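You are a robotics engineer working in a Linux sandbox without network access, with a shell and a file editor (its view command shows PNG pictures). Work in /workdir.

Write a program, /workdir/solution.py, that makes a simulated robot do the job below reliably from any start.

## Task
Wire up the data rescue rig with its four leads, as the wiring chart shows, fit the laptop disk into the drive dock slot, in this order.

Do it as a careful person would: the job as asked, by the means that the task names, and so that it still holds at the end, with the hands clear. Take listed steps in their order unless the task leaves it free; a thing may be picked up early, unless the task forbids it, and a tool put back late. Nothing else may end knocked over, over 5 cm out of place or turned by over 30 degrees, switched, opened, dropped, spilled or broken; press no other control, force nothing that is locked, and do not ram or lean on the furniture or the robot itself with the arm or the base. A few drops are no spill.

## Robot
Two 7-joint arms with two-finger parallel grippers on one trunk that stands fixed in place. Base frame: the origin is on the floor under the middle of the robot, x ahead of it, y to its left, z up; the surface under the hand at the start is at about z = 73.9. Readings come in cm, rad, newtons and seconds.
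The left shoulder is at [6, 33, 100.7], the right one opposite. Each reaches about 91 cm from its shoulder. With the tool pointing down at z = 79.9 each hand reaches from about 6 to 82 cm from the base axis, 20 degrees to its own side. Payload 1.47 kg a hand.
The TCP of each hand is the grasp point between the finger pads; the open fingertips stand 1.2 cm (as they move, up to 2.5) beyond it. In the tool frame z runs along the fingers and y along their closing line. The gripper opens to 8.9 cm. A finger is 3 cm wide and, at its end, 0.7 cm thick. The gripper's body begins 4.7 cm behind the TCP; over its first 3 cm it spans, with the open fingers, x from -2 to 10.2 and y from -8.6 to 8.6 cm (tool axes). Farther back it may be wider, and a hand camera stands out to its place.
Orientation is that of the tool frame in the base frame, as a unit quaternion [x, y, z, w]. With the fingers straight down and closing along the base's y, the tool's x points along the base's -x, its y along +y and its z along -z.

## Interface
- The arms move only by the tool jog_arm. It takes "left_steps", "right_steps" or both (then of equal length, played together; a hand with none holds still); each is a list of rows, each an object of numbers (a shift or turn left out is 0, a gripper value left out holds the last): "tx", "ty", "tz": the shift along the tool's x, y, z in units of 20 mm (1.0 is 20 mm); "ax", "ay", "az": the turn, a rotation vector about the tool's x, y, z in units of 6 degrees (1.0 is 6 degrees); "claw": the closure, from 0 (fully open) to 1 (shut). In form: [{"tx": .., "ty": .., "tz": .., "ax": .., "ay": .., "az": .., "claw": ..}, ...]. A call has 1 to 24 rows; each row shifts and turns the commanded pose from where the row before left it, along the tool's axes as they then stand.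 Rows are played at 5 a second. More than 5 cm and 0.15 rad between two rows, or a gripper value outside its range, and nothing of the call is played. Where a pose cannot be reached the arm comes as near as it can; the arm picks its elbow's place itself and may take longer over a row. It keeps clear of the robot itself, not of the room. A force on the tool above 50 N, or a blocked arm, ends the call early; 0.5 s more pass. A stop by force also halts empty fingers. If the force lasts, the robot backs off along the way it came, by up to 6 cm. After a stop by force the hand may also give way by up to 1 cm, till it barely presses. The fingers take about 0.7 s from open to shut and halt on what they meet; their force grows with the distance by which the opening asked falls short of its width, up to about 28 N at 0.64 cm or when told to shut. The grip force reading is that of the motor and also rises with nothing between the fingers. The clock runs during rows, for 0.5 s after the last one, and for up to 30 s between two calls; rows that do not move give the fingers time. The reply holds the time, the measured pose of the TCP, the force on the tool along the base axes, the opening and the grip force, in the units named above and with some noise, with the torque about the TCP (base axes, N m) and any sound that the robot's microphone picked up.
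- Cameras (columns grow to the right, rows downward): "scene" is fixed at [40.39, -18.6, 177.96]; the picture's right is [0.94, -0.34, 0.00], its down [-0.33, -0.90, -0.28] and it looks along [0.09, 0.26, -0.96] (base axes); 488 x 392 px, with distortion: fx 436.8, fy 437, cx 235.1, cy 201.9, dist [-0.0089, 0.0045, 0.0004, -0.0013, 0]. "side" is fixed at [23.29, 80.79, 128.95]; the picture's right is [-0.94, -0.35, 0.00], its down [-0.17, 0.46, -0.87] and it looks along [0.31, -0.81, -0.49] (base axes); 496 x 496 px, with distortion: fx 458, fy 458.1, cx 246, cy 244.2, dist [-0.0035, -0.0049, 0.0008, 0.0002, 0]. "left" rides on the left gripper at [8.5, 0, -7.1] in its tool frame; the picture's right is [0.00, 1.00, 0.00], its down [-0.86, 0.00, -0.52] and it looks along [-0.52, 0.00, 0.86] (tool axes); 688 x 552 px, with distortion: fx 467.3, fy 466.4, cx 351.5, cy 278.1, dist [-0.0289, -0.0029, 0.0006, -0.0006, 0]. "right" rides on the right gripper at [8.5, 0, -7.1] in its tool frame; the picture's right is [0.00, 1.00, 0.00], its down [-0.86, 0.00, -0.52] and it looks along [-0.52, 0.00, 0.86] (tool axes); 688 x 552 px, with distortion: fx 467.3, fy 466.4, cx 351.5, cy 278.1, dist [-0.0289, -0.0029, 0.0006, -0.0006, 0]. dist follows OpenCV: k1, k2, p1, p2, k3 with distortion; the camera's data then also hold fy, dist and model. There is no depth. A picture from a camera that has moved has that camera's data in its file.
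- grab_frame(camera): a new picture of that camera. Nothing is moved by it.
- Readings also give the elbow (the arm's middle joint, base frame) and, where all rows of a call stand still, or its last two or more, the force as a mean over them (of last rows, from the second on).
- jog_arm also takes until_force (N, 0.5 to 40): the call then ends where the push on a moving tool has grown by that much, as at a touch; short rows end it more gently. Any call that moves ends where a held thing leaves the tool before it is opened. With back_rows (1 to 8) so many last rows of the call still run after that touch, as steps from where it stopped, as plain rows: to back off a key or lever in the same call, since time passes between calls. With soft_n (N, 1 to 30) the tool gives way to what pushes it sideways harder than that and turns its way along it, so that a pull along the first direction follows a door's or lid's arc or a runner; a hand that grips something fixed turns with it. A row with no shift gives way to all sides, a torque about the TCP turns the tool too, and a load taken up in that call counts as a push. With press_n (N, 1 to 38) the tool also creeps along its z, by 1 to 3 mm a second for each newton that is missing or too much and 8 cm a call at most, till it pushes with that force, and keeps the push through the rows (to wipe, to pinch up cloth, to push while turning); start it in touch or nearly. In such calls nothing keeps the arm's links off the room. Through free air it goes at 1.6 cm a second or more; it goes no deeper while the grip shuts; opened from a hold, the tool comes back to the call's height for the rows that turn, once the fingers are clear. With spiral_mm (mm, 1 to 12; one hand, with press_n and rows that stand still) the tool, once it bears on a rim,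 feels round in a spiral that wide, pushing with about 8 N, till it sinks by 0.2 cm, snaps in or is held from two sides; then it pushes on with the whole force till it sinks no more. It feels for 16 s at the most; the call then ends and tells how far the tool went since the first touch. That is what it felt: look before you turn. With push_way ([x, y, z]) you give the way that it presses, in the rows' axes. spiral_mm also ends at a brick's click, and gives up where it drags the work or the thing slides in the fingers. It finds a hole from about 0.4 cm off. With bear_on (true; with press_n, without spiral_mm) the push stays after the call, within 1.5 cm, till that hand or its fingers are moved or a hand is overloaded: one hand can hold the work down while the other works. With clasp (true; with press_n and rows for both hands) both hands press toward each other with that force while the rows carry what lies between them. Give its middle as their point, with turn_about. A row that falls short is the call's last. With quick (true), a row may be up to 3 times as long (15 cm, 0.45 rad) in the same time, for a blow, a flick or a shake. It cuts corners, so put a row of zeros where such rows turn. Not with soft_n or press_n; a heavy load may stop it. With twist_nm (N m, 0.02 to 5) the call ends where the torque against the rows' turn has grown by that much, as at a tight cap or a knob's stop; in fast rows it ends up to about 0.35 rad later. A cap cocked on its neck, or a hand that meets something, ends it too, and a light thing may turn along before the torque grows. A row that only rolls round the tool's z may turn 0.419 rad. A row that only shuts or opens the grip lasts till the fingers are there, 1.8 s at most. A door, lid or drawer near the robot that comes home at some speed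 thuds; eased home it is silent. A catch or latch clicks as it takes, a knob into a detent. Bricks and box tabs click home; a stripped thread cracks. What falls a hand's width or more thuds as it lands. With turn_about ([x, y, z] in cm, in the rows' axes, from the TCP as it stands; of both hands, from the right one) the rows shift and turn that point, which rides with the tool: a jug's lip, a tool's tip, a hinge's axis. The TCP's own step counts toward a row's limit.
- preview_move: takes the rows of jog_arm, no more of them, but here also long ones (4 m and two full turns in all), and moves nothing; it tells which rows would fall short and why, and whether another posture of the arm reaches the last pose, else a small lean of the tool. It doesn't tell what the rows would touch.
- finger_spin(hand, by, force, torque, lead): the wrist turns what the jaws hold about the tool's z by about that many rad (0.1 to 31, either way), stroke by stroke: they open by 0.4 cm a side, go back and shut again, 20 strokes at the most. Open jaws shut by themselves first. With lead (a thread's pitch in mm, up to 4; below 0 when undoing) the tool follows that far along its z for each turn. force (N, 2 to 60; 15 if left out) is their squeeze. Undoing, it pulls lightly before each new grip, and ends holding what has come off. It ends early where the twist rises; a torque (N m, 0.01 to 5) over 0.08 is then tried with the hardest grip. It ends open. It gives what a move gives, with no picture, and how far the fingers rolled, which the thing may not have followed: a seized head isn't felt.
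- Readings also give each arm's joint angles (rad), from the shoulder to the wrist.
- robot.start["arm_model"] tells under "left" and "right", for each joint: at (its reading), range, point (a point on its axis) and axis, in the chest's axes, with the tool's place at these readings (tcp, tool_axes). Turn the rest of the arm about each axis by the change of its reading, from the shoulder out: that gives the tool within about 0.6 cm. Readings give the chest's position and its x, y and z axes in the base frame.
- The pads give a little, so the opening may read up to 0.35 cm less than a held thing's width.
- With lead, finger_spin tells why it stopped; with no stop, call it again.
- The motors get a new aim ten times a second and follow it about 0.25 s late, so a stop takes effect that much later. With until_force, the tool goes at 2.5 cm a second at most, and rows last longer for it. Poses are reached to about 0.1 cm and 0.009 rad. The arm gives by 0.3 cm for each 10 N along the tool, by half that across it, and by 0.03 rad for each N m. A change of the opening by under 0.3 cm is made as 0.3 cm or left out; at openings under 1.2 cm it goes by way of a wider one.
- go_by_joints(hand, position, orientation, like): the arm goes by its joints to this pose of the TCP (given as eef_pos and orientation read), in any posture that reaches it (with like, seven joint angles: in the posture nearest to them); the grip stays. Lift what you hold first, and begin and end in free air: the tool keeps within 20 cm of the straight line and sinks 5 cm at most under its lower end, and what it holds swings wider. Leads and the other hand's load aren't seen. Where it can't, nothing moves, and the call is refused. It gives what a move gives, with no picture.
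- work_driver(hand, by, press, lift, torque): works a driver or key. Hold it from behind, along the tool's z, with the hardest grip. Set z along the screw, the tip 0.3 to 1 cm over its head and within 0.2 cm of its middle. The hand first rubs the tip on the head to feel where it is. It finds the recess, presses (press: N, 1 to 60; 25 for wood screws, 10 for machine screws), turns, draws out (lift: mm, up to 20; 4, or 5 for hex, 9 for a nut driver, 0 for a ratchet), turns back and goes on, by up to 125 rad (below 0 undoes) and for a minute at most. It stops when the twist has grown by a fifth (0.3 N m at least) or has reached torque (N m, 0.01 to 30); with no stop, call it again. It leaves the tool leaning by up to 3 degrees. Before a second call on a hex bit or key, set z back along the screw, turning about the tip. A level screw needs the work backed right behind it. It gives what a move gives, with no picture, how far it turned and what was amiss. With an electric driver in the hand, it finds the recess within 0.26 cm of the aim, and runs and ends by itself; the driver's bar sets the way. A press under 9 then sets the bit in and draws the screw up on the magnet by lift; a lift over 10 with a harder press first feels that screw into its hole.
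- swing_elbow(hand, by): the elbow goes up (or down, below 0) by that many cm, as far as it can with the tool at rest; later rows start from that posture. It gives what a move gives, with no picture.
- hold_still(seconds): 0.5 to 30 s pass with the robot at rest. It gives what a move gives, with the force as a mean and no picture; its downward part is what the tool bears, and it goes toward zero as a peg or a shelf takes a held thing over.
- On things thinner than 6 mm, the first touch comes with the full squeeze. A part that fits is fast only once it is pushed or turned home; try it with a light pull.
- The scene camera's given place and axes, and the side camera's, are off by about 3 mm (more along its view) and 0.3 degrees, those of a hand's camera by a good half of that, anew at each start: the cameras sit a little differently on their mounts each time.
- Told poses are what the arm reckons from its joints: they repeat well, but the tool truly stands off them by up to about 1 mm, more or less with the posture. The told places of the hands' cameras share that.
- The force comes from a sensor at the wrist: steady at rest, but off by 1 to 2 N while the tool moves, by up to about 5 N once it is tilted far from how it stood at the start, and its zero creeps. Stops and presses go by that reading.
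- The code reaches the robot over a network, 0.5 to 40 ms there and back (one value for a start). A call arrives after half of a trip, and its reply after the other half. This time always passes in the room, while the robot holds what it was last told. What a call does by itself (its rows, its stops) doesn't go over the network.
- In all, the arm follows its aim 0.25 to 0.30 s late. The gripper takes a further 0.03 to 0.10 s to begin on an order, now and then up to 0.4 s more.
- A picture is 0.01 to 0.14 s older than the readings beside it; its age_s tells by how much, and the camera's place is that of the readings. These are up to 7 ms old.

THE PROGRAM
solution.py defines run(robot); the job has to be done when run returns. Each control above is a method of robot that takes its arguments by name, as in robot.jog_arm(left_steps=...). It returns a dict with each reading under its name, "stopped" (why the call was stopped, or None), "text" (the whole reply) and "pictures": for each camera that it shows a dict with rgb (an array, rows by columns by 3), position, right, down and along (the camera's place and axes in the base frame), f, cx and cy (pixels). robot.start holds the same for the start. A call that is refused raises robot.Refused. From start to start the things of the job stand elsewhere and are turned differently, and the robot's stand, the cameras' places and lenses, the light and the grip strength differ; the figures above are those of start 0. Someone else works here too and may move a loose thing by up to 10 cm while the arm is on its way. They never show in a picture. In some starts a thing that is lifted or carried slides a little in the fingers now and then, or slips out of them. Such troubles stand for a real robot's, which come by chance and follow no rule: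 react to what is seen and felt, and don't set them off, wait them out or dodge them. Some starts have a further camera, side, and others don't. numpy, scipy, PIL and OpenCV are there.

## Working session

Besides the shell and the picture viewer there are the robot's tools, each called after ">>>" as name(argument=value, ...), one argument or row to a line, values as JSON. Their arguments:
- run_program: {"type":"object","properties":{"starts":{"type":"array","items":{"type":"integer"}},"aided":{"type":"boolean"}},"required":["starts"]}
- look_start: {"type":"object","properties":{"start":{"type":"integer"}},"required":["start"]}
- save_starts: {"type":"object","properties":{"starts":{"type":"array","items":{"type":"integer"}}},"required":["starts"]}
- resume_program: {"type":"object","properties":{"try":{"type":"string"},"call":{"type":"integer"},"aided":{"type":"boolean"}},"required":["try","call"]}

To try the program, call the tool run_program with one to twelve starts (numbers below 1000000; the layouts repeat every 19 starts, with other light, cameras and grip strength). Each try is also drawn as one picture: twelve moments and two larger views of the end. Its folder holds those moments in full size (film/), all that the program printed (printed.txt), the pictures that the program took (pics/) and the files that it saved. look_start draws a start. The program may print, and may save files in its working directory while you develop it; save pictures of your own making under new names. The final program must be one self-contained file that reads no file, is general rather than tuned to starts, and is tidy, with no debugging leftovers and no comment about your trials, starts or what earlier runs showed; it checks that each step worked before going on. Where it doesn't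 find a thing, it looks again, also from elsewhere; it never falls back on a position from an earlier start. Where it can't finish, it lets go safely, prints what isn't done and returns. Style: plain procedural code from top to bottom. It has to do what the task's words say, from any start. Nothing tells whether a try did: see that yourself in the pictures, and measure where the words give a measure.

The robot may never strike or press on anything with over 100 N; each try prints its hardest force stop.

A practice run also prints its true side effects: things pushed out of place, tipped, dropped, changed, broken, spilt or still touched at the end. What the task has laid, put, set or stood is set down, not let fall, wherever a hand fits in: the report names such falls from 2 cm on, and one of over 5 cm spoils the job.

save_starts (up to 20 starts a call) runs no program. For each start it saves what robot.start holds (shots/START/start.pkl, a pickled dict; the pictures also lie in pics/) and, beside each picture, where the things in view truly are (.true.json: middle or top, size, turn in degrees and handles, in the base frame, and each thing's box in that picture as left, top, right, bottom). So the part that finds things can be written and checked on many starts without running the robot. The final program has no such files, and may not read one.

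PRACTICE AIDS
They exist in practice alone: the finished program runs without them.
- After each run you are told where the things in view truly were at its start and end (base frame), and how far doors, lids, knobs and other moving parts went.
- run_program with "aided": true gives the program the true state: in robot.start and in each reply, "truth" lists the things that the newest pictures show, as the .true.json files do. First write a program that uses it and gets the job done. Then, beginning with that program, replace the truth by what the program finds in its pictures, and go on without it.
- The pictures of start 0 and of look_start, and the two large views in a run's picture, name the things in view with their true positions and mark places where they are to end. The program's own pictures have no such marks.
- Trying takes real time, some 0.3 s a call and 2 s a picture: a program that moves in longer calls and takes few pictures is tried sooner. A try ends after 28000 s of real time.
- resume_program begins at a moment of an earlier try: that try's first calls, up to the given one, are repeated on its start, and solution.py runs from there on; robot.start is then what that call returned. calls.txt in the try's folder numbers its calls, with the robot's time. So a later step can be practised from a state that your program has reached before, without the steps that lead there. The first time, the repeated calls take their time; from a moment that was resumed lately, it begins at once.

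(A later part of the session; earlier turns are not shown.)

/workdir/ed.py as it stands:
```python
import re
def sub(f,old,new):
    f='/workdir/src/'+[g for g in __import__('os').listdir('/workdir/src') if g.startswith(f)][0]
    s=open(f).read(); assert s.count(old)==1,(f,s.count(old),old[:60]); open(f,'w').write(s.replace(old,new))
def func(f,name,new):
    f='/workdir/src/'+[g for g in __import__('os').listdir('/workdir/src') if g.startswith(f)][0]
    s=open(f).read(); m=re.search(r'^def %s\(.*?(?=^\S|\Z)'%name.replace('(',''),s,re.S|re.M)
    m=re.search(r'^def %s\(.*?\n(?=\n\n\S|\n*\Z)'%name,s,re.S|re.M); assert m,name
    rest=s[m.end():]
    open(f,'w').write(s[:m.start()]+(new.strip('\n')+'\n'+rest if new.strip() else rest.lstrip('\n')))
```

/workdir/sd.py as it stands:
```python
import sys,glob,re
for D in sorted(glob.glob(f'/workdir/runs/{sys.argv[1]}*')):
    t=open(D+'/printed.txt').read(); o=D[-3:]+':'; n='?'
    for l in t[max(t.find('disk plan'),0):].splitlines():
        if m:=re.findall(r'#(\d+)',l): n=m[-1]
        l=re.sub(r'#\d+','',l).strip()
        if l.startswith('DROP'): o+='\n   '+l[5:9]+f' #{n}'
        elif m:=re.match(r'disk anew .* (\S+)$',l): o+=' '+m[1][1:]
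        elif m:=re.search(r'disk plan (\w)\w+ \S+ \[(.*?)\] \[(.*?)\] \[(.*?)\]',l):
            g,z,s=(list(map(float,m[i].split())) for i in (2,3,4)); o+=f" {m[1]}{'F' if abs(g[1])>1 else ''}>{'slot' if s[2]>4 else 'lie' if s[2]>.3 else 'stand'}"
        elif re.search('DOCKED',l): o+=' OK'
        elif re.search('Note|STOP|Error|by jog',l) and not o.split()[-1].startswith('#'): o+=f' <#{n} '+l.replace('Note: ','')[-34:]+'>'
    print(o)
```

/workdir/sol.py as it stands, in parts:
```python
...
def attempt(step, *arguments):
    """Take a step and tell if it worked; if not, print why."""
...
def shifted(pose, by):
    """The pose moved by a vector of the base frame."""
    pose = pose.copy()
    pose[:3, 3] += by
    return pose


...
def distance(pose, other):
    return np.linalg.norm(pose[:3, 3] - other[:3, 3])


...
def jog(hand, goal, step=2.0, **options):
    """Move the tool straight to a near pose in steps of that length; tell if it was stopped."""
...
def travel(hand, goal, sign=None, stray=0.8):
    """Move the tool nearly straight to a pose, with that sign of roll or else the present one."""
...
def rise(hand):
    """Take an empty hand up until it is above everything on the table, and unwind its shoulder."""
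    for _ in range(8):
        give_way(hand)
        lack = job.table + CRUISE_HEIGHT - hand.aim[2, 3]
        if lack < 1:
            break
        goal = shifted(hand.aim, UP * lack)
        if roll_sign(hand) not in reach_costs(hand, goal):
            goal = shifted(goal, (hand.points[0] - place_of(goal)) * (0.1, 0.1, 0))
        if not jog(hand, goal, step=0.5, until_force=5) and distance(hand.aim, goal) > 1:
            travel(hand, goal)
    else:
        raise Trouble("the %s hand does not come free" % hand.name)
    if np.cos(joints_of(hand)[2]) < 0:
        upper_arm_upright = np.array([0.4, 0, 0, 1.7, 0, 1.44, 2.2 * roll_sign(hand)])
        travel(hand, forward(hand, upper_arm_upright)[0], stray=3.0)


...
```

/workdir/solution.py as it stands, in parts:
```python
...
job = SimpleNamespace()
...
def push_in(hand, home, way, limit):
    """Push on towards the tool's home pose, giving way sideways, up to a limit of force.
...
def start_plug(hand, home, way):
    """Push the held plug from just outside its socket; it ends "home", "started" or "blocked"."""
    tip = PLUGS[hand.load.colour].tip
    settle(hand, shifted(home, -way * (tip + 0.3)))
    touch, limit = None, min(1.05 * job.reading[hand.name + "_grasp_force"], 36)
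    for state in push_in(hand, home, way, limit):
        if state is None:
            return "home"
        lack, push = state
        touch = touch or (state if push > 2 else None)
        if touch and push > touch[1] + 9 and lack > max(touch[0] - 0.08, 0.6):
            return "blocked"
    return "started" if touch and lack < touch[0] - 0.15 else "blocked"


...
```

>>> run_program(
  starts=[174,175,176,177,178,179,180,181,182,183,184,185],
)

```text
start 174: the program ran to its end; ended at 578 s after 458 calls; force stops 0; side effects: none; picture: runs/038_start174/film.png
truly, at the start (base frame, cm): red power lead middle [42.1, 28.7, 74.2]; red power plug middle [52.1, 24.4, 74.5], turned -127.0 degrees; red power plug middle [49.1, 20.4, 74.5], turned -127.0 degrees; blue data lead middle [41.9, 8.6, 74.2]; blue data plug middle [51.8, 13.2, 74.4], turned -78.0 degrees; blue data plug middle [52.9, 8.3, 74.4], turned -78.0 degrees; yellow network lead middle [38.9, -6.2, 74.3]; yellow network plug middle [49.3, -2.4, 74.6], turned -83.0 degrees; yellow network plug middle [49.9, -7.4, 74.6], turned -83.0 degrees; black video lead middle [27.3, -24.4, 74.1]; black video plug middle [41.5, -24.6, 74.5], turned -111.0 degrees; black video plug middle [37.9, -33.9, 74.5], turned -111.0 degrees; laptop disk middle [56.8, 40.4, 79.6], turned 24.0 degrees; drive dock slot top [66.4, 12.1, 78.3], turned -94.0 degrees; drive stand middle [56.8, 40.4, 75.3], turned 24.0 degrees; return label middle [50.5, 58.0, 81.5], turned -94.0 degrees
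truly, at the end (base frame, cm): red power lead middle [50.6, 21.8, 76.4]; red power plug middle [61.1, 26.6, 78.4], turned -95.0 degrees; red power plug middle [60.2, 15.4, 78.4], turned -95.0 degrees; blue data lead middle [49.2, 5.7, 76.5]; blue data plug middle [59.8, 9.8, 78.4], turned -94.0 degrees; blue data plug middle [59.0, 0.0, 78.4], turned -94.0 degrees; yellow network lead middle [47.4, -20.6, 76.3]; yellow network plug middle [58.0, -15.6, 78.4], turned -94.0 degrees; yellow network plug middle [57.1, -27.3, 78.4], turned -95.0 degrees; black video lead middle [46.7, -25.5, 76.4]; black video plug middle [58.2, -10.4, 78.3], turned -94.0 degrees; black video plug middle [55.8, -42.2, 78.4], turned -95.0 degrees; laptop disk middle [62.5, 19.4, 81.9], turned -62.0 degrees; drive dock slot top [66.4, 12.1, 78.3], turned -94.0 degrees; return label middle [50.5, 58.0, 81.5], turned -94.0 degrees; drive stand middle [56.8, 40.4, 75.3], turned 24.0 degrees

start 175: the program ran to its end; ended at 1833 s after 1203 calls; force stops 0; side effects: none; picture: runs/038_start175/film.png
truly, at the start (base frame, cm): red power lead middle [39.0, 23.2, 74.3]; red power plug middle [49.8, 21.8, 74.6], turned -111.0 degrees; red power plug middle [48.0, 17.1, 74.6], turned -111.0 degrees; blue data lead middle [45.4, -4.0, 74.3]; blue data plug middle [56.3, -3.4, 74.5], turned -100.0 degrees; blue data plug middle [55.4, -8.3, 74.5], turned -100.0 degrees; yellow network lead middle [45.9, -15.9, 74.3]; yellow network plug middle [57.0, -17.0, 74.7], turned -109.0 degrees; yellow network plug middle [55.4, -21.7, 74.7], turned -109.0 degrees; black video lead middle [44.3, -41.5, 74.3]; black video plug middle [51.9, -29.5, 74.5], turned -53.0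 degrees; black video plug middle [57.9, -37.5, 74.5], turned -53.0 degrees; laptop disk middle [40.1, 33.6, 79.7], turned -24.0 degrees; drive dock slot top [65.2, 11.4, 78.4], turned -85.0 degrees; drive stand middle [40.1, 33.6, 75.4], turned -24.0 degrees; return label middle [42.1, 54.1, 81.5], turned -85.0 degrees
truly, at the end (base frame, cm): red power lead middle [48.0, 18.2, 76.2]; red power plug middle [57.6, 24.8, 78.4], turned -85.0 degrees; red power plug middle [58.5, 13.6, 78.5], turned -83.0 degrees; blue data lead middle [49.2, 2.3, 76.5]; blue data plug middle [59.0, 8.0, 78.5], turned -85.0 degrees; blue data plug middle [59.8, -1.8, 78.5], turned -85.0 degrees; yellow network lead middle [51.6, -24.0, 76.4]; yellow network plug middle [61.4, -17.3, 78.5], turned -85.0 degrees; yellow network plug middle [62.4, -29.0, 78.5], turned -85.0 degrees; black video lead middle [51.8, -28.9, 76.5]; black video plug middle [60.7, -12.1, 78.5], turned -85.0 degrees; black video plug middle [63.4, -43.9, 78.5], turned -86.0 degrees; laptop disk middle [65.2, 11.4, 83.4], turned -85.0 degrees; drive stand middle [40.1, 33.6, 75.4], turned -24.0 degrees; return label middle [42.1, 54.1, 81.5], turned -85.0 degrees; label feeder middle [47.2, 54.5, 77.7], turned -85.0 degrees

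start 176: the program ran to its end; ended at 1645 s after 1179 calls; force stops 0; side effects: none; picture: runs/038_start176/film.png
truly, at the start (base frame, cm): red power lead middle [42.1, 17.3, 73.7]; red power plug middle [52.1, 21.6, 74.0], turned -80.0 degrees; red power plug middle [52.9, 16.7, 74.0], turned -80.0 degrees; blue data lead middle [39.4, -8.9, 73.7]; blue data plug middle [49.3, -4.3, 73.9], turned -78.0 degrees; blue data plug middle [50.3, -9.2, 73.9], turned -78.0 degrees; yellow network lead middle [37.1, -25.3, 73.8]; yellow network plug middle [47.8, -22.4, 74.1], turned -88.0 degrees; yellow network plug middle [48.0, -27.4, 74.1], turned -88.0 degrees; black video lead middle [35.1, -40.9, 73.7]; black video plug middle [48.3, -35.7, 74.0], turned -89.0 degrees; black video plug middle [48.4, -45.7, 74.0], turned -89.0 degrees; laptop disk middle [38.0, 29.4, 79.1], turned -22.0 degrees; drive dock slot top [64.2, 8.6, 77.8], turned -94.0 degrees; drive stand middle [38.0, 29.4, 74.8], turned -22.0 degrees
truly, at the end (base frame, cm): red power lead middle [48.2, 18.1, 75.6]; red power plug middle [58.7, 23.0, 77.8], turned -94.0 degrees; red power plug middle [57.9, 11.9, 77.9], turned -93.0 degrees; blue data lead middle [47.0, 1.9, 75.8]; blue data plug middle [57.6, 6.3, 77.8], turned -94.0 degrees; blue data plug middle [56.9, -3.6, 77.9], turned -94.0 degrees; yellow network lead middle [45.5, -24.3, 75.9]; yellow network plug middle [56.1, -19.2, 77.9], turned -94.0 degrees; yellow network plug middle [55.4, -30.8, 77.9], turned -94.0 degrees; black video lead middle [45.0, -29.2, 76.0]; black video plug middle [56.3, -14.0, 77.9], turned -94.0 degrees; black video plug middle [54.2, -45.8, 77.9], turned -94.0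 degrees; laptop disk middle [64.2, 8.7, 82.8], turned -94.0 degrees; drive stand middle [38.0, 29.4, 74.8], turned -22.0 degrees; return label middle [47.8, 54.3, 81.0], turned -94.0 degrees; label feeder middle [52.8, 54.0, 77.2], turned -94.0 degrees

start 177: the program ran to its end; ended at 1531 s after 1131 calls; force stops 0; side effects: none; picture: runs/038_start177/film.png
truly, at the start (base frame, cm): red power lead middle [48.3, 22.8, 74.4]; red power plug middle [58.5, 26.7, 74.7], turned -82.0 degrees; red power plug middle [59.2, 21.8, 74.7], turned -82.0 degrees; blue data lead middle [47.6, 5.6, 74.4]; blue data plug middle [57.3, 0.6, 74.6], turned -131.0 degrees; blue data plug middle [54.0, -3.2, 74.6], turned -131.0 degrees; yellow network lead middle [44.9, -15.0, 74.4]; yellow network plug middle [55.8, -12.7, 74.8], turned -92.0 degrees; yellow network plug middle [55.7, -17.7, 74.8], turned -91.0 degrees; black video lead middle [34.0, -26.7, 74.3]; black video plug middle [48.0, -24.3, 74.6], turned -101.0 degrees; black video plug middle [46.1, -34.2, 74.6], turned -101.0 degrees; laptop disk middle [50.8, 39.2, 79.8], turned 5.0 degrees; drive dock slot top [72.3, 13.3, 78.5], turned -97.0 degrees; drive stand middle [50.8, 39.2, 75.5], turned 5.0 degrees
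truly, at the end (base frame, cm): red power lead middle [56.9, 23.6, 76.3]; red power plug middle [67.5, 27.9, 78.5], turned -97.0 degrees; red power plug middle [66.2, 16.8, 78.5], turned -97.0 degrees; blue data lead middle [54.8, 7.5, 76.6]; blue data plug middle [65.5, 11.2, 78.6], turned -96.0 degrees; blue data plug middle [64.4, 1.4, 78.6], turned -97.0 degrees; yellow network lead middle [51.8, -18.6, 76.5]; yellow network plug middle [62.7, -14.1, 78.6], turned -97.0 degrees; yellow network plug middle [61.3, -25.7, 78.6], turned -97.0 degrees; black video lead middle [51.0, -23.5, 76.5]; black video plug middle [63.1, -8.9, 78.5], turned -97.0 degrees; black video plug middle [59.3, -40.6, 78.5], turned -97.0 degrees; laptop disk middle [72.3, 13.3, 83.5], turned -97.0 degrees; drive dock slot top [72.3, 13.3, 78.5], turned -97.0 degrees; drive stand middle [50.7, 39.2, 75.5], turned 5.0 degrees; return label middle [58.3, 59.8, 81.6], turned -97.0 degrees

start 178: the program ran to its end; ended at 2524 s after 1724 calls; force stops 0; side effects: none; picture: runs/038_start178/film.png
truly, at the start (base frame, cm): red power lead middle [39.2, 9.9, 74.4]; red power plug middle [49.8, 12.4, 74.7], turned -90.0 degrees; red power plug middle [49.8, 7.4, 74.7], turned -90.0 degrees; blue data lead middle [53.5, 5.6, 74.4]; blue data plug middle [61.9, 12.9, 74.6], turned -66.0 degrees; blue data plug middle [63.9, 8.3, 74.6], turned -66.0 degrees; yellow network lead middle [56.7, -21.4, 74.5]; yellow network plug middle [64.2, -13.2, 74.8], turned -56.0 degrees; yellow network plug middle [67.0, -17.4, 74.8], turned -56.0 degrees; black video lead middle [46.8, -38.4, 74.4]; black video plug middle [55.9, -27.5, 74.7], turned -61.0 degrees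; black video plug middle [60.8, -36.2, 74.7], turned -61.0 degrees; laptop disk middle [49.9, 32.0, 79.9], turned 35.0 degrees; drive dock slot top [73.9, 11.8, 78.5], turned -84.0 degrees; drive stand middle [49.9, 32.0, 75.5], turned 35.0 degrees
truly, at the end (base frame, cm): red power lead middle [56.5, 18.2, 76.3]; red power plug middle [65.9, 24.9, 78.5], turned -83.0 degrees; red power plug middle [67.2, 13.8, 78.5], turned -83.0 degrees; blue data lead middle [58.3, 1.6, 76.7]; blue data plug middle [67.8, 8.2, 78.6], turned -83.0 degrees; blue data plug middle [68.9, -1.6, 78.6], turned -84.0 degrees; yellow network lead middle [61.3, -24.0, 76.6]; yellow network plug middle [70.9, -17.1, 78.6], turned -83.0 degrees; yellow network plug middle [72.2, -28.7, 78.6], turned -84.0 degrees; black video lead middle [61.7, -28.9, 76.7]; black video plug middle [70.1, -11.9, 78.6], turned -83.0 degrees; black video plug middle [73.7, -43.6, 78.6], turned -84.0 degrees; laptop disk middle [73.8, 11.8, 83.5], turned -84.0 degrees; drive dock slot top [73.9, 11.8, 78.5], turned -84.0 degrees; return label middle [49.6, 53.8, 81.7], turned -84.0 degrees; drive stand middle [49.9, 32.0, 75.5], turned 35.0 degrees

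start 179: the program ran to its end; ended at 2043 s after 1207 calls; force stops 0; side effects: none; picture: runs/038_start179/film.png
truly, at the start (base frame, cm): red power lead middle [45.8, 17.2, 74.0]; red power plug middle [56.6, 19.1, 74.3], turned -94.0 degrees; red power plug middle [56.3, 14.1, 74.3], turned -94.0 degrees; blue data lead middle [41.2, 4.3, 74.0]; blue data plug middle [49.3, 11.7, 74.2], turned -61.0 degrees; blue data plug middle [51.8, 7.3, 74.2], turned -61.0 degrees; yellow network lead middle [43.4, -18.5, 74.0]; yellow network plug middle [54.4, -17.4, 74.4], turned -98.0 degrees; yellow network plug middle [53.8, -22.4, 74.4], turned -98.0 degrees; black video lead middle [38.2, -30.5, 74.0]; black video plug middle [51.7, -26.1, 74.2], turned -93.0 degrees; black video plug middle [51.3, -36.1, 74.2], turned -93.0 degrees; laptop disk middle [49.1, 36.7, 79.4], turned 18.0 degrees; drive dock slot top [67.3, 14.1, 78.1], turned -91.0 degrees; drive stand middle [49.1, 36.7, 75.1], turned 18.0 degrees
truly, at the end (base frame, cm): red power lead middle [52.6, 21.7, 78.5]; red power plug middle [60.9, 28.2, 78.2], turned -90.0 degrees; red power plug middle [60.8, 17.0, 78.1], turned -88.0 degrees; blue data lead middle [50.5, 6.6, 76.3]; blue data plug middle [60.8, 11.4, 78.2], turned -91.0 degrees; blue data plug middle [60.7, 1.5, 78.2], turned -91.0 degrees; yellow network lead middle [50.4, -19.8, 76.1]; yellow network plug middle [60.7, -14.1, 78.2], turned -90.0 degrees; yellow network plug middle [60.6, -25.8, 78.2], turned -91.0 degrees; black video lead middle [50.1, -24.7, 76.2]; black video plug middle [60.5, -8.9, 78.2], turned -90.0 degrees; black video plug middle [60.2, -40.8, 78.2], turned -91.0 degrees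; laptop disk middle [56.0, 19.7, 74.2], turned -118.0 degrees; drive stand middle [49.0, 36.7, 75.1], turned 18.0 degrees; return label middle [48.4, 58.9, 81.2], turned -91.0 degrees; label feeder middle [53.5, 58.8, 77.4], turned -91.0 degrees

start 180: the program ran to its end; ended at 1093 s after 925 calls; force stops 0; side effects: none; picture: runs/038_start180/film.png
truly, at the start (base frame, cm): red power lead middle [38.8, 30.7, 73.3]; red power plug middle [49.9, 31.6, 73.6], turned -109.0 degrees; red power plug middle [48.3, 26.9, 73.6], turned -109.0 degrees; blue data lead middle [38.5, 21.0, 73.3]; blue data plug middle [48.5, 16.7, 73.5], turned -126.0 degrees; blue data plug middle [45.6, 12.6, 73.5], turned -126.0 degrees; yellow network lead middle [38.9, -14.6, 73.6]; yellow network plug middle [47.5, -7.2, 73.7], turned -64.0 degrees; yellow network plug middle [49.6, -11.9, 73.7], turned -61.0 degrees; black video lead middle [34.7, -17.3, 73.3]; black video plug middle [48.4, -20.1, 73.6], turned -117.0 degrees; black video plug middle [43.8, -28.0, 73.6], turned -118.0 degrees; laptop disk middle [36.1, 36.2, 78.7], turned -5.0 degrees; drive dock slot top [62.3, 16.8, 77.4], turned -95.0 degrees; drive stand middle [36.1, 36.2, 74.4], turned -5.0 degrees
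truly, at the end (base frame, cm): red power lead middle [46.6, 25.3, 75.1]; red power plug middle [57.0, 31.2, 77.4], turned -95.0 degrees; red power plug middle [56.0, 20.1, 77.4], turned -95.0 degrees; blue data lead middle [45.0, 10.4, 75.6]; blue data plug middle [55.6, 14.5, 77.5], turned -95.0 degrees; blue data plug middle [54.8, 4.6, 77.5], turned -95.0 degrees; yellow network lead middle [43.0, -15.9, 75.5]; yellow network plug middle [53.7, -11.0, 77.5], turned -95.0 degrees; yellow network plug middle [52.7, -22.6, 77.5], turned -95.0 degrees; black video lead middle [42.3, -20.8, 75.5]; black video plug middle [53.9, -5.7, 77.5], turned -95.0 degrees; black video plug middle [51.3, -37.5, 77.5], turned -95.0 degrees; laptop disk middle [35.7, 3.8, 78.0], turned -6.0 degrees; drive stand middle [36.1, 36.2, 74.4], turned -5.0 degrees; return label middle [46.6, 62.7, 80.6], turned -95.0 degrees; label feeder middle [51.7, 62.3, 76.8], turned -95.0 degrees

start 181: the program ran to its end; ended at 1536 s after 1178 calls; force stops 0; side effects: none; picture: runs/038_start181/film.png
truly, at the start (base frame, cm): red power lead middle [40.9, 24.5, 73.7]; red power plug middle [51.1, 28.3, 74.0], turned -83.0 degrees; red power plug middle [51.8, 23.4, 74.0], turned -83.0 degrees; blue data lead middle [42.9, 5.6, 73.7]; blue data plug middle [52.1, 11.5, 73.9], turned -70.0 degrees; blue data plug middle [53.8, 6.8, 73.9], turned -70.0 degrees; yellow network lead middle [38.8, -12.5, 73.8]; yellow network plug middle [49.8, -14.4, 74.1], turned -113.0 degrees; yellow network plug middle [47.8, -19.0, 74.1], turned -113.0 degrees; black video lead middle [28.3, -35.3, 73.7]; black video plug middle [38.9, -26.0, 74.0], turned -69.0 degrees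; black video plug middle [42.4, -35.3, 74.0], turned -69.0 degrees; laptop disk middle [45.0, 41.9, 79.1], turned 28.0 degrees; drive dock slot top [63.6, 16.1, 77.8], turned -92.0 degrees; drive stand middle [45.0, 41.9, 74.8], turned 28.0 degrees
truly, at the end (base frame, cm): red power lead middle [47.4, 25.0, 75.7]; red power plug middle [57.7, 30.3, 77.8], turned -92.0 degrees; red power plug middle [57.3, 19.1, 77.9], turned -92.0 degrees; blue data lead middle [46.7, 8.9, 76.0]; blue data plug middle [57.1, 13.5, 77.9], turned -92.0 degrees; blue data plug middle [56.7, 3.6, 77.9], turned -92.0 degrees; yellow network lead middle [45.9, -17.4, 75.9]; yellow network plug middle [56.4, -12.0, 77.9], turned -92.0 degrees; yellow network plug middle [56.0, -23.7, 77.9], turned -92.0 degrees; black video lead middle [45.5, -22.4, 76.0]; black video plug middle [56.4, -6.8, 77.9], turned -92.0 degrees; black video plug middle [55.2, -38.6, 77.9], turned -92.0 degrees; laptop disk middle [37.7, -3.9, 78.4], turned -4.0 degrees

start 182: the program ran to its end; ended at 1783 s after 1266 calls; force stops 0; side effects: none; picture: runs/038_start182/film.png
truly, at the start (base frame, cm): red power lead middle [42.2, 16.1, 73.4]; red power plug middle [52.1, 20.7, 73.7], turned -78.0 degrees; red power plug middle [53.2, 15.8, 73.7], turned -78.0 degrees; blue data lead middle [43.7, 2.7, 73.5]; blue data plug middle [53.2, 8.0, 73.6], turned -73.0 degrees; blue data plug middle [54.6, 3.2, 73.6], turned -73.0 degrees; yellow network lead middle [37.2, -1.8, 73.5]; yellow network plug middle [47.8, -4.6, 73.9], turned -120.0 degrees; yellow network plug middle [45.6, -9.1, 73.8], turned -118.0 degrees; black video lead middle [41.1, -27.3, 73.4];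 black video plug middle [55.2, -28.9, 73.7], turned -117.0 degrees; black video plug middle [50.7, -37.8, 73.7], turned -117.0 degrees; laptop disk middle [55.8, 38.4, 78.9], turned -1.0 degrees; drive dock slot top [69.7, 15.7, 77.5], turned -92.0 degrees; drive stand middle [55.8, 38.4, 74.5], turned -1.0 degrees
truly, at the end (base frame, cm): red power lead middle [53.4, 24.6, 75.3]; red power plug middle [63.6, 29.9, 77.6], turned -92.0 degrees; red power plug middle [63.3, 18.7, 77.5], turned -92.0 degrees; blue data lead middle [52.9, 7.5, 75.7]; blue data plug middle [63.2, 13.1, 77.6], turned -92.0 degrees; blue data plug middle [62.9, 3.2, 77.6], turned -92.0 degrees; yellow network lead middle [52.4, -17.1, 75.5]; yellow network plug middle [62.7, -12.4, 77.6], turned -92.0 degrees; yellow network plug middle [62.4, -24.1, 77.6], turned -92.0 degrees; black video lead middle [51.9, -22.9, 75.6]; black video plug middle [62.6, -7.2, 77.6], turned -91.0 degrees; black video plug middle [61.8, -39.0, 77.6], turned -92.0 degrees; laptop disk middle [69.7, 15.7, 82.5], turned -91.0 degrees; drive dock slot top [69.7, 15.7, 77.5], turned -92.0 degrees; drive stand middle [55.8, 38.4, 74.5], turned -1.0 degrees; return label middle [51.5, 60.7, 80.7], turned -92.0 degrees

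start 183: the program ran to its end; ended at 1314 s after 991 calls; force stops 0; side effects: none; picture: runs/038_start183/film.png
truly, at the start (base frame, cm): red power lead middle [42.3, 27.1, 73.6]; red power plug middle [52.7, 30.2, 73.9], turned -87.0 degrees; red power plug middle [53.0, 25.2, 73.9], turned -87.0 degrees; blue data lead middle [41.7, 9.4, 73.5]; blue data plug middle [49.3, 17.3, 73.8], turned -57.0 degrees; blue data plug middle [52.0, 13.1, 73.8], turned -57.0 degrees; yellow network lead middle [45.6, -9.2, 73.6]; yellow network plug middle [56.7, -9.1, 74.0], turned -103.0 degrees; yellow network plug middle [55.6, -14.0, 74.0], turned -103.0 degrees; black video lead middle [38.4, -31.1, 73.5]; black video plug middle [49.7, -22.5, 73.8], turned -73.0 degrees; black video plug middle [52.6, -32.0, 73.8], turned -73.0 degrees; laptop disk middle [51.8, 43.6, 79.0], turned 17.0 degrees; drive dock slot top [65.2, 17.8, 77.7], turned -84.0 degrees; drive stand middle [51.8, 43.6, 74.6], turned 17.0 degrees; return label middle [41.1, 59.9, 80.8], turned -84.0 degrees
truly, at the end (base frame, cm): red power lead middle [47.9, 24.5, 75.6]; red power plug middle [57.3, 31.0, 77.7], turned -83.0 degrees; red power plug middle [58.5, 19.9, 77.7], turned -84.0 degrees; blue data lead middle [49.5, 8.3, 75.8]; blue data plug middle [59.1, 14.3, 77.8], turned -84.0 degrees; blue data plug middle [60.2, 4.5, 77.7], turned -84.0 degrees; yellow network lead middle [52.6, -17.9, 75.7]; yellow network plug middle [62.1, -11.0, 77.8], turned -84.0 degrees; yellow network plug middle [63.4, -22.6, 77.8], turned -84.0 degrees; black video lead middle [52.9, -22.8, 75.8]; black video plug middle [61.3, -5.8, 77.8], turned -83.0 degrees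; black video plug middle [64.8, -37.5, 77.7], turned -84.0 degrees; laptop disk middle [65.2, 17.8, 82.7], turned -84.0 degrees; drive dock slot top [65.2, 17.8, 77.7], turned -84.0 degrees; return label middle [41.1, 59.9, 80.8], turned -84.0 degrees; drive stand middle [51.7, 43.6, 74.6], turned 17.0 degrees

start 184: the program ran to its end; ended at 1327 s after 1018 calls; force stops 0; side effects: none; picture: runs/038_start184/film.png
truly, at the start (base frame, cm): red power lead middle [44.3, 22.7, 74.9]; red power plug middle [55.2, 22.7, 75.2], turned -103.0 degrees; red power plug middle [54.1, 17.8, 75.2], turned -103.0 degrees; blue data lead middle [53.3, 7.7, 74.8]; blue data plug middle [63.7, 11.2, 75.1], turned -84.0 degrees; blue data plug middle [64.2, 6.3, 75.1], turned -84.0 degrees; yellow network lead middle [49.1, -14.0, 74.9]; yellow network plug middle [60.5, -15.9, 75.3], turned -110.0 degrees; yellow network plug middle [57.8, -20.0, 75.3], turned -108.0 degrees; black video lead middle [38.6, -22.3, 74.8]; black video plug middle [51.7, -26.9, 75.1], turned -130.0 degrees; black video plug middle [45.9, -34.7, 75.1], turned -130.0 degrees; laptop disk middle [59.0, 33.0, 80.3], turned -16.0 degrees; drive dock slot top [74.3, 12.9, 79.0], turned -97.0 degrees; drive stand middle [59.0, 33.0, 75.9], turned -16.0 degrees; return label middle [60.2, 59.4, 82.1], turned -97.0 degrees
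truly, at the end (base frame, cm): red power lead middle [58.8, 23.1, 76.9]; red power plug middle [69.5, 27.6, 79.0], turned -96.0 degrees; red power plug middle [68.2, 16.5, 79.1], turned -97.0 degrees; blue data lead middle [56.8, 7.2, 77.1]; blue data plug middle [67.5, 10.9, 79.1], turned -97.0 degrees; blue data plug middle [66.4, 1.1, 79.0], turned -97.0 degrees; yellow network lead middle [53.9, -19.0, 77.0]; yellow network plug middle [64.8, -14.4, 79.1], turned -97.0 degrees; yellow network plug middle [63.4, -26.0, 79.1], turned -97.0 degrees; black video lead middle [53.1, -23.9, 77.1]; black video plug middle [65.2, -9.3, 79.1], turned -97.0 degrees; black video plug middle [61.4, -41.0, 79.0], turned -97.0 degrees; laptop disk middle [74.3, 12.9, 84.0], turned -97.0 degrees; drive dock slot top [74.3, 12.9, 79.0], turned -97.0 degrees; drive stand middle [58.9, 33.0, 75.9], turned -16.0 degrees; return label middle [60.2, 59.4, 82.1], turned -97.0 degrees

start 185: the program ran to its end; ended at 1982 s after 1417 calls; force stops 0; side effects: none; picture: runs/038_start185/film.png
truly, at the start (base frame, cm): red power lead middle [47.9, 23.5, 74.3]; red power plug middle [58.3, 26.7, 74.6], turned -86.0 degrees; red power plug middle [58.7, 21.7, 74.6], turned -86.0 degrees; blue data lead middle [48.6, 3.7, 74.2]; blue data plug middle [59.5, 3.5, 74.5], turned -104.0 degrees; blue data plug middle [58.3, -1.3, 74.5], turned -104.0 degrees; yellow network lead middle [47.9, -24.3, 74.3]; yellow network plug middle [56.0, -16.7, 74.7], turned -60.0 degrees; yellow network plug middle [58.5, -21.0, 74.7], turned -60.0 degrees; black video lead middle [44.3, -43.1, 74.2]; black video plug middle [53.3, -32.2, 74.5], turned -60.0 degrees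; black video plug middle [58.3, -40.9, 74.5], turned -60.0 degrees; laptop disk middle [50.3, 32.8, 79.7], turned -1.0 degrees; drive dock slot top [72.7, 10.5, 78.4], turned -93.0 degrees; drive stand middle [50.3, 32.8, 75.3], turned -1.0 degrees
truly, at the end (base frame, cm): red power lead middle [56.6, 19.9, 76.0]; red power plug middle [66.9, 24.8, 78.4], turned -93.0 degrees; red power plug middle [66.4, 13.6, 78.4], turned -92.0 degrees; blue data lead middle [55.7, 3.6, 76.5]; blue data plug middle [66.2, 8.0, 78.5], turned -93.0 degrees; blue data plug middle [65.7, -1.8, 78.5], turned -93.0 degrees; yellow network lead middle [54.7, -22.8, 76.4]; yellow network plug middle [65.2, -17.4, 78.5], turned -92.0 degrees; yellow network plug middle [64.7, -29.1, 78.5], turned -93.0 degrees; black video lead middle [54.3, -27.7, 76.5]; black video plug middle [65.2, -12.2, 78.5], turned -92.0 degrees; black video plug middle [63.8, -44.1, 78.5], turned -93.0 degrees; laptop disk middle [72.7, 10.6, 83.4], turned -93.0 degrees; drive dock slot top [72.7, 10.5, 78.4], turned -93.0 degrees; drive stand middle [50.3, 32.8, 75.3], turned -1.0 degrees; return label middle [55.4, 55.9, 81.5], turned -93.0 degrees
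```

```bash
cd /workdir && python sd.py 038 | sed -E 's/( \.[0-9]+)+ (\.[0-9]+)/ ..\2/g' | cut -c1-560; python sm.py 038 1000 | sed -E 's/ [a-z]{3}>[A-Z-][lr](\[[^]]*\])?(\([0-9]+\))?//g' | cut -c1-100; for s in 180 181; do grep -v lying runs/038*$s/printed.txt | tail -9 | cut -c1-170; done
```

```text
174: l>slot
   0.69 #60 .78 <#68 13 0.18no hand can get at the disk>
175: l>slot
   0.70 #67 ...87 lF>stand .75 r>lie .79 r>stand ...93 r>slot OK l>slot
   0.64 #127 ...87 l>slot OK l>slot
   0.15 #146 ...18 l>lie .79 r>stand ...94 r>slot OK
176: l>slot
   0.62 #59 .95 r>stand ...94 r>slot OK r>slot
   0.31 #89 .75 r>stand ...94 r>slot OK r>slot
   0.73 #119 .72 l>stand <#130 1.57 -0.66] [ 36.57 -12.13  91.76]> <#130 the left arm cannot reach a pose> ...74 l>stand <#145 1.57 -0.67] [ 36.58 -12.15  91.78]> <#145 the left arm cannot reach a pose> ...74 l>lie .79 r>stand ...94 r>slot OK
177: l>slot
   0.70 #61 ...78 l>lie .81 r>lie .79 r>lie .81 r>stand .81 r>stand .92 l>slot OK l>slot
   0.65 #142 ...84 l>slot OK l>slot
   0.21 #161 .93 l>slot OK
178: l>slot
   0.36 #74 .91 l>lie .95 r>stand .95 r>stand .95 l>slot OK l>slot
   0.23 #128 .83 lF>lie .86 rF>stand <#152 4  0.23  1.74] [50.71 -9.82 92.53]> <#152 the right arm cannot reach a pose> .74 rF>stand ...95 l>stand .91 l>slot OK l>slot
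   0.42 #198 ...73 l>lie ...73 r>stand .95 r>stand .95 l>slot OK
179: l>slot
   0.67 #66 ...26 l>stand <#81 mething slipped from the left hand> ...68 l>stand <#96 the disk is caught> ...69 l>lie <#114 the disk is caught> ...62 l>lie <#132 the disk is caught> ...35 l>lie <#149 the disk is no longer where it was> ...44 l>lie <#163 the disk is no longer where it was> ...44 l>lie <#178 the disk is caught> ...35 l>lie <#196 the disk is caught> ...3 l>stand <#212 8  0.68 -1.74] [38.27 28.67 89.63]> <#212 8  0.19  0.44] [48.01 23.83 80.24]> <#213 the disk is no longer where it was> ...2 <#225 o many attempts at the disk failed>
180: l>slot
   0.34 #60 .76 l>stand .95 l>slot OK l>slot
   0.68 #88 ...23 l>lie .76 r>stand <#119 5  2.11 -0.43] [36.12  8.04 89.09]> <#119 the right arm cannot reach a pose> <#119 5  2.11 -0.43] [36.14  8.05 89.09]> <#119 the right arm cannot reach a pose> <#119 5  2.11 -0.43] [36.14  8.05 89.09]> <#119 the right arm cannot reach a pose> <#119 5  2.11 -0.43] [36.14  8.05 89.09]> <#119 the right arm cannot reach a pose> <#119 5  2.11 -0.43] [36.14  8.05 89.09]> <#119 the right arm cannot reach a pose> <#119 5  2.11 -0.43] [36.14  8.05 89.09]> <#119 the right arm cannot reach a pose> <#119 5  2.11 -0.43] [36.1
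181: l>slot
   0.36 #69 .91 lF>lie .93 rF>stand ...93 r>slot OK l>slot
   0.37 #112 .87 lF>lie .87 rF>stand ...93 r>slot OK l>slot
   0.72 #155 .95 l>stand <#168 5  2.02 -0.48] [37.49 -7.87 89.43]> <#168 the left arm cannot reach a pose> <#168 5  2.02 -0.48] [37.47 -7.89 89.43]> <#168 the left arm cannot reach a pose> <#168 5  2.02 -0.48] [37.47 -7.89 89.43]> <#168 the left arm cannot reach a pose> <#168 5  2.02 -0.48] [37.47 -7.89 89.43]> <#168 the left arm cannot reach a pose> <#168 5  2.02 -0.48] [37.47 -7.89 89.43]> <#168 the left arm cannot reach a pose> <#168 5  2.02 -0.48] [37.47 -7.89 89.43]> <#168 the left arm cannot reach a pose> <#168 5  2.02 -0.48] [37.47 -7.89 89.43]> <
182: l>slot
   0.18 #79 ...76 l>lie .8 r>stand .92 l>slot OK l>slot
   0.73 #121 ...7 r>stand <#134    1.23  2.68] [30.45 19.21 89.1 ]> <#134 the right arm cannot reach a pose> ...59 l>lie .8 l>stand .92 l>slot OK l>slot
   0.22 #180 ...12 <#183 1  1.69 -2.7 ] [58.75 41.29 96.42]> <#183 the left arm cannot reach a pose> ...75 l>stand .94 l>slot OK
183: l>slot
   0.64 #62 .95 l>stand .94 l>slot OK l>slot
   0.41 #90 ...79 l>lie .8 r>stand .94 l>slot OK l>slot
   0.31 #132 ...73 l>stand .89 l>slot OK
184: l>slot
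   0.47 #65 .82 l>lie .93 r>stand .91 l>slot OK l>slot
   0.72 #106 ...93 l>stand .9 l>slot OK l>slot
   0.56 #136 ...75 l>stand .9 l>slot OK
185: l>slot
   0.45 #61 ...75 l>lie <#72 mething slipped from the left hand> ...71 l>lie .77 r>stand .94 l>slot OK l>slot
   0.55 #114 ...77 l>lie .76 r>stand .93 l>slot <#150 mething slipped from the left hand> .71 r>lie .79 r>stand .94 l>slot OK l>slot
   0.56 #191 .87 l>lie .91 r>stand .93 l>slot OK
start174: 
start175: 
start176: 
start177: 
start178: E(10)EB(18) chk 0.31
start179: {0.47 0.00}(13)
start180: 
start181: 
start182:  <jog short None [-1.15  0.14 -2.53]> blu>R <cable left [-12.11 -22.28   0.4 ] [-15.58  -8
start183: 
start184: 
start185: 
Note: the disk was not found
  jog short None [ 0.    0.   -5.91]
  REFUSED [ 1.12  1.17 -0.02  0.74 -0.35  2.11 -0.43] [ 1.12  1.13 -0.    0.65 -0.39  2.24 -0.47]
  by jog [ 1.12  1.17 -0.02  0.74 -0.35  2.11 -0.43] [36.14  8.05 89.09]
  jog short None [ 0.    0.   -5.91]
Note: the right arm cannot reach a pose
Not done: the disk is not in the dock

 END 8 1093                                                                                                                                                               
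Note: the disk was not found
  jog short None [ 0.    0.   -5.24]
  REFUSED [ 1.11  1.07  0.04  0.89 -0.45  2.02 -0.48] [ 1.13  1.02 -0.    0.83 -0.45  2.12 -0.54]
  by jog [ 1.11  1.07  0.04  0.89 -0.45  2.02 -0.48] [37.47 -7.89 89.43]
  jog short None [ 0.    0.   -5.24]
Note: the left arm cannot reach a pose
Not done: the disk is not in the dock

 END 8 1536                                                                                                                                                               
```

```bash
cd /workdir && grep -i -m2 "refus" runs/038*180/calls.txt | cut -c1-400; tail -3 runs/038*180/calls.txt | cut -c1-300; python sm.py 038 1000 | grep start178; grep -B9 -A6 -m1 " end \[" runs/038*178/printed.txt | cut -c1-200;  grep -B9 -A6 -m1 "^blocked" runs/038*178/printed.txt | cut -c1-200; grep -v lying runs/038*180/printed.txt | grep -B7 -m1 "REFUSED" | cut -c1-170
```

```text
868 1091.6 s jog_arm
869 1092.3 s jog_arm
870 1093.1 s jog_arm
start178:  bla>Sr(12) bla>-r[3.2,10,0,0 aside] yel>Br[2.0,10,0,4](12) yel>RrE(10) bla>Rr(19) red>-l[2.0,0,0,0 aside] red>-l[2.5,22,0,0 aside] blu>Rl(14) blu>Dl(19) red>Dl(15) red>PlEB(18) chk 0.31
#27 found blue [(array([-5.42,  2.71]), 24, 1.74), (array([-3.89, -2.06]), 24, 1.73)]
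230 MOVE yellow ('RESCUE COMPUTER', 'NETWORK')
#28  again [ 0.05 -0.   -0.16] 1.91 free [ 0.    0.02 -1.06] 0.98
  grasp right 1 (2.0, 10, 0, 1.5, 0, 3.0) True 3.0
#29  again [-0.03  0.04  0.13] 1.92 free [ 0.13 -0.07 -2.43] 1.0
  gripped above 0.15 excess 0.00 28.2
#30  held [ 0.09 -0.01 -3.06] 0.94 [351.09 376.05]
#31  held [ 0.01  0.05 -2.7 ] 0.97 [350.83 376.53]
  socket [-0.04 -0.18] 0.98
1.16:-0 0.89:1 0.72:4 0.48:5 -0.01:3 -0.07:7 -0.29:10 -0.40:15 end [-14.8  -1.9   2.3]
1.07:0 0.80:0 0.45:0 0.23:1 0.18:10 -0.05:10 snap [-9.7 -1.4  1.2]
#32 found black [(array([ -7.74, -48.16]), 8, 1.96)]
#33 found blue [(array([-3.87, -2.09]), 24, 1.74), (array([-5.41,  2.69]), 24, 1.74)]
318 MOVE black ('RESCUE COMPUTER', 'VIDEO')
#34  again [-0.13 -0.03 -0.44] 1.89 free [ 0.04 -0.02 -0.92] 1.0
  grasp right -1 (2.0, 10, 0, 1.5, 0, 4.3) True 3.2
559 MOVE red ('POWER UNIT', '12 V OUT')
#63  again [0.01 0.05 0.52] 1.84 free [ 0.07 -0.12  1.81] 1.0
  grasp left -1 (2.0, 0, 0, 1.5, 0, 3.5) True 0.2
#64  again [ 0.08 -0.07  0.08] 1.85 free [ 0.15 -0.11 -3.08] 0.99
  gripped above 0.06 excess 0.01 28.1
#65  held [  0.25  -0.07 -10.77] 0.88 [346.11 390.23]
#66  held [ 0.29 -0.2  -4.07] 0.93 [346.04 391.9 ]
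  socket [-0.13  0.04] 0.97
0.90:-0 0.81:1 end [-0.9 -0.1  0.1]
blocked [-0.6  0.2  0.1]
#67  held [ 0.34 -0.23 -5.11] 0.91 [346.14 391.63]
0.92:-0 0.76:3 0.64:6 0.50:8 0.40:13 0.29:18 -0.03:16 snap [-15.8  -1.4   1.2]
#68 0.31 0.15#69 0.16#70 0.26 0.26 0.23#71 0.12  posture [ 0.42 -0.   -0.02  1.7  -0.    1.44 -2.2 ] [ 1.25 -0.01 -0.84  1.71 -0.01  1.43 -2.19]
#72 0.24  disk plan left -1 [-0.   0.   8.4] [ 0.34  0.   -0.94] [ 5.32 -0.    4.4 ] 7
#73  disk again [ 0.14 -0.03 -0.13  0.    0.   -0.37] 0.96
  disk width 7.0 [-0.7  0.9  0.4] 6.91
#117  held disk [-0.04 -0.3  -0.05 -2.69 -0.3   1.74] 0.52
#118  held disk [  1.24  -0.07   0.82  -0.68 -11.46  -0.51] 0.78
3.90:0 3.58:0 3.26:-0 2.97:0 2.73:0 2.46:-0 2.08:0 1.76:0 1.50:0 1.20:0 0.93:0 0.64:0 0.48:4 0.47:8 0.47:10 0.46:15 end [-1.8 -1.1 14.9]
#119  held disk [-0.   -0.04 -0.03 -0.38  0.66 -1.05] 0.79
  disk down [-0.12 -0.04 -0.04]
  jog short None [-0.12 -1.46 -0.93]
  jog short None [ 0.05  0.01 -5.89]
  REFUSED [ 1.12  1.17 -0.02  0.74 -0.35  2.11 -0.43] [ 1.12  1.13 -0.    0.65 -0.39  2.24 -0.47]
```

```bash
cd /workdir && python - <<'E'
from ed import *
sub('p3','''        if not jog(hand, goal, step=0.5, until_force=5) and distance(hand.aim, goal) > 1:
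            travel(hand, goal)
''','''        touched = jog(hand, goal, step=0.5, until_force=5)
        if not touched and distance(hand.aim, goal) > 1 and not attempt(travel, hand, goal):
            jog(hand, shifted(goal, (0, 6 * hand.side, 0)), step=0.5, until_force=5)
''')
E
for d in runs/03[378]*; do grep -h "excess" $d/printed.txt | awk '{print $NF}' | sort -n | sed -n '1p;$p' | tr '\n' '-'; echo -n " "; done; echo; grep -c "" /dev/null; grep -h "Note:" runs/0{20,26,33}*/printed.txt | sed -E 's/.*Note: //; s/(left|right|red|blue|yellow|black) //' | sort | uniq -c | sort -rn
```

```text
27.4-28.3- 27.5-28.4- 27.2-28.6- 27.2-28.6- 27.5-28.4- 27.5-28.2- 27.3-28.3- 27.4-28.4- 27.2-28.4- 27.4-28.4- 27.6-28.3- 27.0-28.3- 27.4-28.5- 27.5-28.2- 27.6-28.7- 27.4-28.5- 27.7-28.4- 27.7-28.6- 27.5-28.3- 27.6-28.2- 27.4-28.2- 27.2-28.4- 27.4-28.4- 27.4-28.3- 27.3-28.4- 27.5-28.7- 27.5-28.6- 27.6-28.3- 27.5-28.2- 27.3-28.4- 27.7-28.4- 27.6-28.7- 27.4-28.1- 27.7-28.4- 27.7-28.4- 27.4-28.4- 
0
      4 a plug moved under the hand
      1 something slipped from the hand
      1 a plug slid in the fingers
```

```bash
cd /workdir && python - <<'E'
from ed import *
sub('p6','''    touch, limit = None, min(1.05 * job.reading[hand.name + "_grasp_force"], 36)
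    for state in push_in(hand, home, way, limit):
''','''    touch = None
    for state in push_in(hand, home, way, 29):
''')
E
python build.py final; cat build.py; cat > lint.py <<'E'
import ast,re,builtins
s=open('/workdir/solution.py').read(); t=ast.parse(s)
names=[n.id for n in ast.walk(t) if isinstance(n,ast.Name) and isinstance(n.ctx,ast.Load)]
top=[]
for n in t.body:
    if isinstance(n,(ast.FunctionDef,ast.ClassDef)): top.append(n.name)
    elif isinstance(n,ast.Assign): top+=[x.id for x in n.targets]
    elif isinstance(n,(ast.Import,ast.ImportFrom)): top+=[a.asname or a.name for a in n.names]
print('unused top',[n for n in top if n not in names],'dups',{n for n in top if top.count(n)>1})
for f in t.body:
    if isinstance(f,ast.FunctionDef):
        st={n.id for n in ast.walk(f) if isinstance(n,ast.Name) and isinstance(n.ctx,ast.Store)}|{a.arg for n in ast.walk(f) if isinstance(n,ast.arguments) for a in n.args+[x for x in (n.vararg,n.kwarg) if x]}|{n.name for n in ast.walk(f) if isinstance(n,ast.FunctionDef) and n is not f}|{n.name for n in ast.walk(f) if isinstance(n,ast.ExceptHandler) and n.name}
        ld={n.id for n in ast.walk(f) if isinstance(n,ast.Name) and isinstance(n.ctx,ast.Load)}
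        if st-ld-{'_'}: print('unused',f.name,st-ld-{'_'})
        if st&set(top): print('shadows',f.name,st&set(top))
        u=ld-st-set(top)-set(dir(builtins))
        if u: print('undefined',f.name,u)
print('long',[(i+1,len(l)) for i,l in enumerate(s.splitlines()) if len(l)>100]); print(len(s.splitlines()),'lines'); print([l.strip() for l in s.splitlines() if 'print(' in l and not re.search(r'_print\(',l)])
E
python lint.py
```

```text
import glob,sys,re
s=''.join(open(f).read() for f in sorted(glob.glob('/workdir/src/p*.py')))
open('/workdir/sol.py','w').write(s)
if 'final' in sys.argv: s=''.join(l for l in s.splitlines(True) if not l.rstrip().endswith('#D'))
for a in sys.argv[1:]:
    if a.endswith('.py'): s+=open(a).read()
if 'final' not in sys.argv: s+=open('/workdir/debug.py').read()
if 'lib' not in sys.argv: open('/workdir/solution.py','w').write(s.rstrip()+'\n')
unused top [] dups set()
shadows outline {'run'}
shadows front_mask {'run'}
long [(54, 102), (296, 103), (909, 101), (970, 101), (1213, 102), (1238, 105), (1249, 106), (1422, 102), (1579, 101), (1645, 102), (1876, 103), (2047, 102)]
2123 lines
['print("Note:", trouble)', 'print("Note:", trouble)', 'print("Not done: the %s lead is not in %s" % (colour, " ".join(socket)))', 'print("Not done: the disk is not in the dock")']
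```

```bash
cd /workdir && awk 'length>100 {print NR": "$0}' solution.py; grep -n "\brun\b" solution.py
```

```text
54:     "RESCUE COMPUTER": SimpleNamespace(right=21, case=(14.5, 21.6, 8.1), name=(12.46, 0.84), sockets={
296:     """The expected look of a face: lines (text, right, up, size, ink), sockets (right, kind, hole)."""
909:     elbow_room, wrist_room = placed(inverse(job.devices["SMALL MONITOR"]), [elbow, wrist])[:, 1] + 14
970:         off = max(off, distance(passed, wanted) + 4 * np.linalg.norm(difference(passed, wanted)[3:]))
1213:     """The pose and score of a fallen disk, whose distance is known better if it touches the table."""
1238:         if 0.82 < np.linalg.norm((x, y, z)) / CONTACTS[0] < 1.04 and np.linalg.norm(middle - place) < 20:
1249:                 for turn in range(0, 360, 8) for height, pitch in ((0.5, 90), (2, 70), (2, 110), (4, 45))]
1422:                                            (0, 10, 22, 35, -10, -22, -35, -48), (0, 180), (1.5, 0.7)):
1579:         lowest = min(placed(pose, corners(*block))[:, 2].min() for block in plug_blocks(plug.colour))
1645:     if job.misses[plug.colour] % 3 == 0 or moves < 6 and shut_in(plug.colour, plug_middle(plug.pose)):
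1876:             raise Trouble("the %s plug stopped short in %s" % (job.fitted.pop(stuck), " ".join(stuck)))
2047:         jog(hand, shifted(hand.aim, UP * (seat[2, 3] + 4.5 - (hand.aim @ load.hold)[2, 3])), step=1.0)
92:# What is known of the robot and the room; run() fills it in.
448:        run = np.r_[0, np.cumsum(lengths)]
449:        stops = np.arange(0, run[-1], max(2.5, run[-1] / 200))
450:        side = np.searchsorted(run, stops, "right") - 1
451:        spots = np.transpose([np.interp(stops, run, axis) for axis in part[ring].T])
588:    """A layer as it would lie at that height, within half of a place; rows run along y."""
728:    run = z / np.maximum(-up, 0.05)
729:    mask[x + run * ahead > np.where(y + run * aside > 22, 20, 4)] = 0
2115:def run(robot):
```

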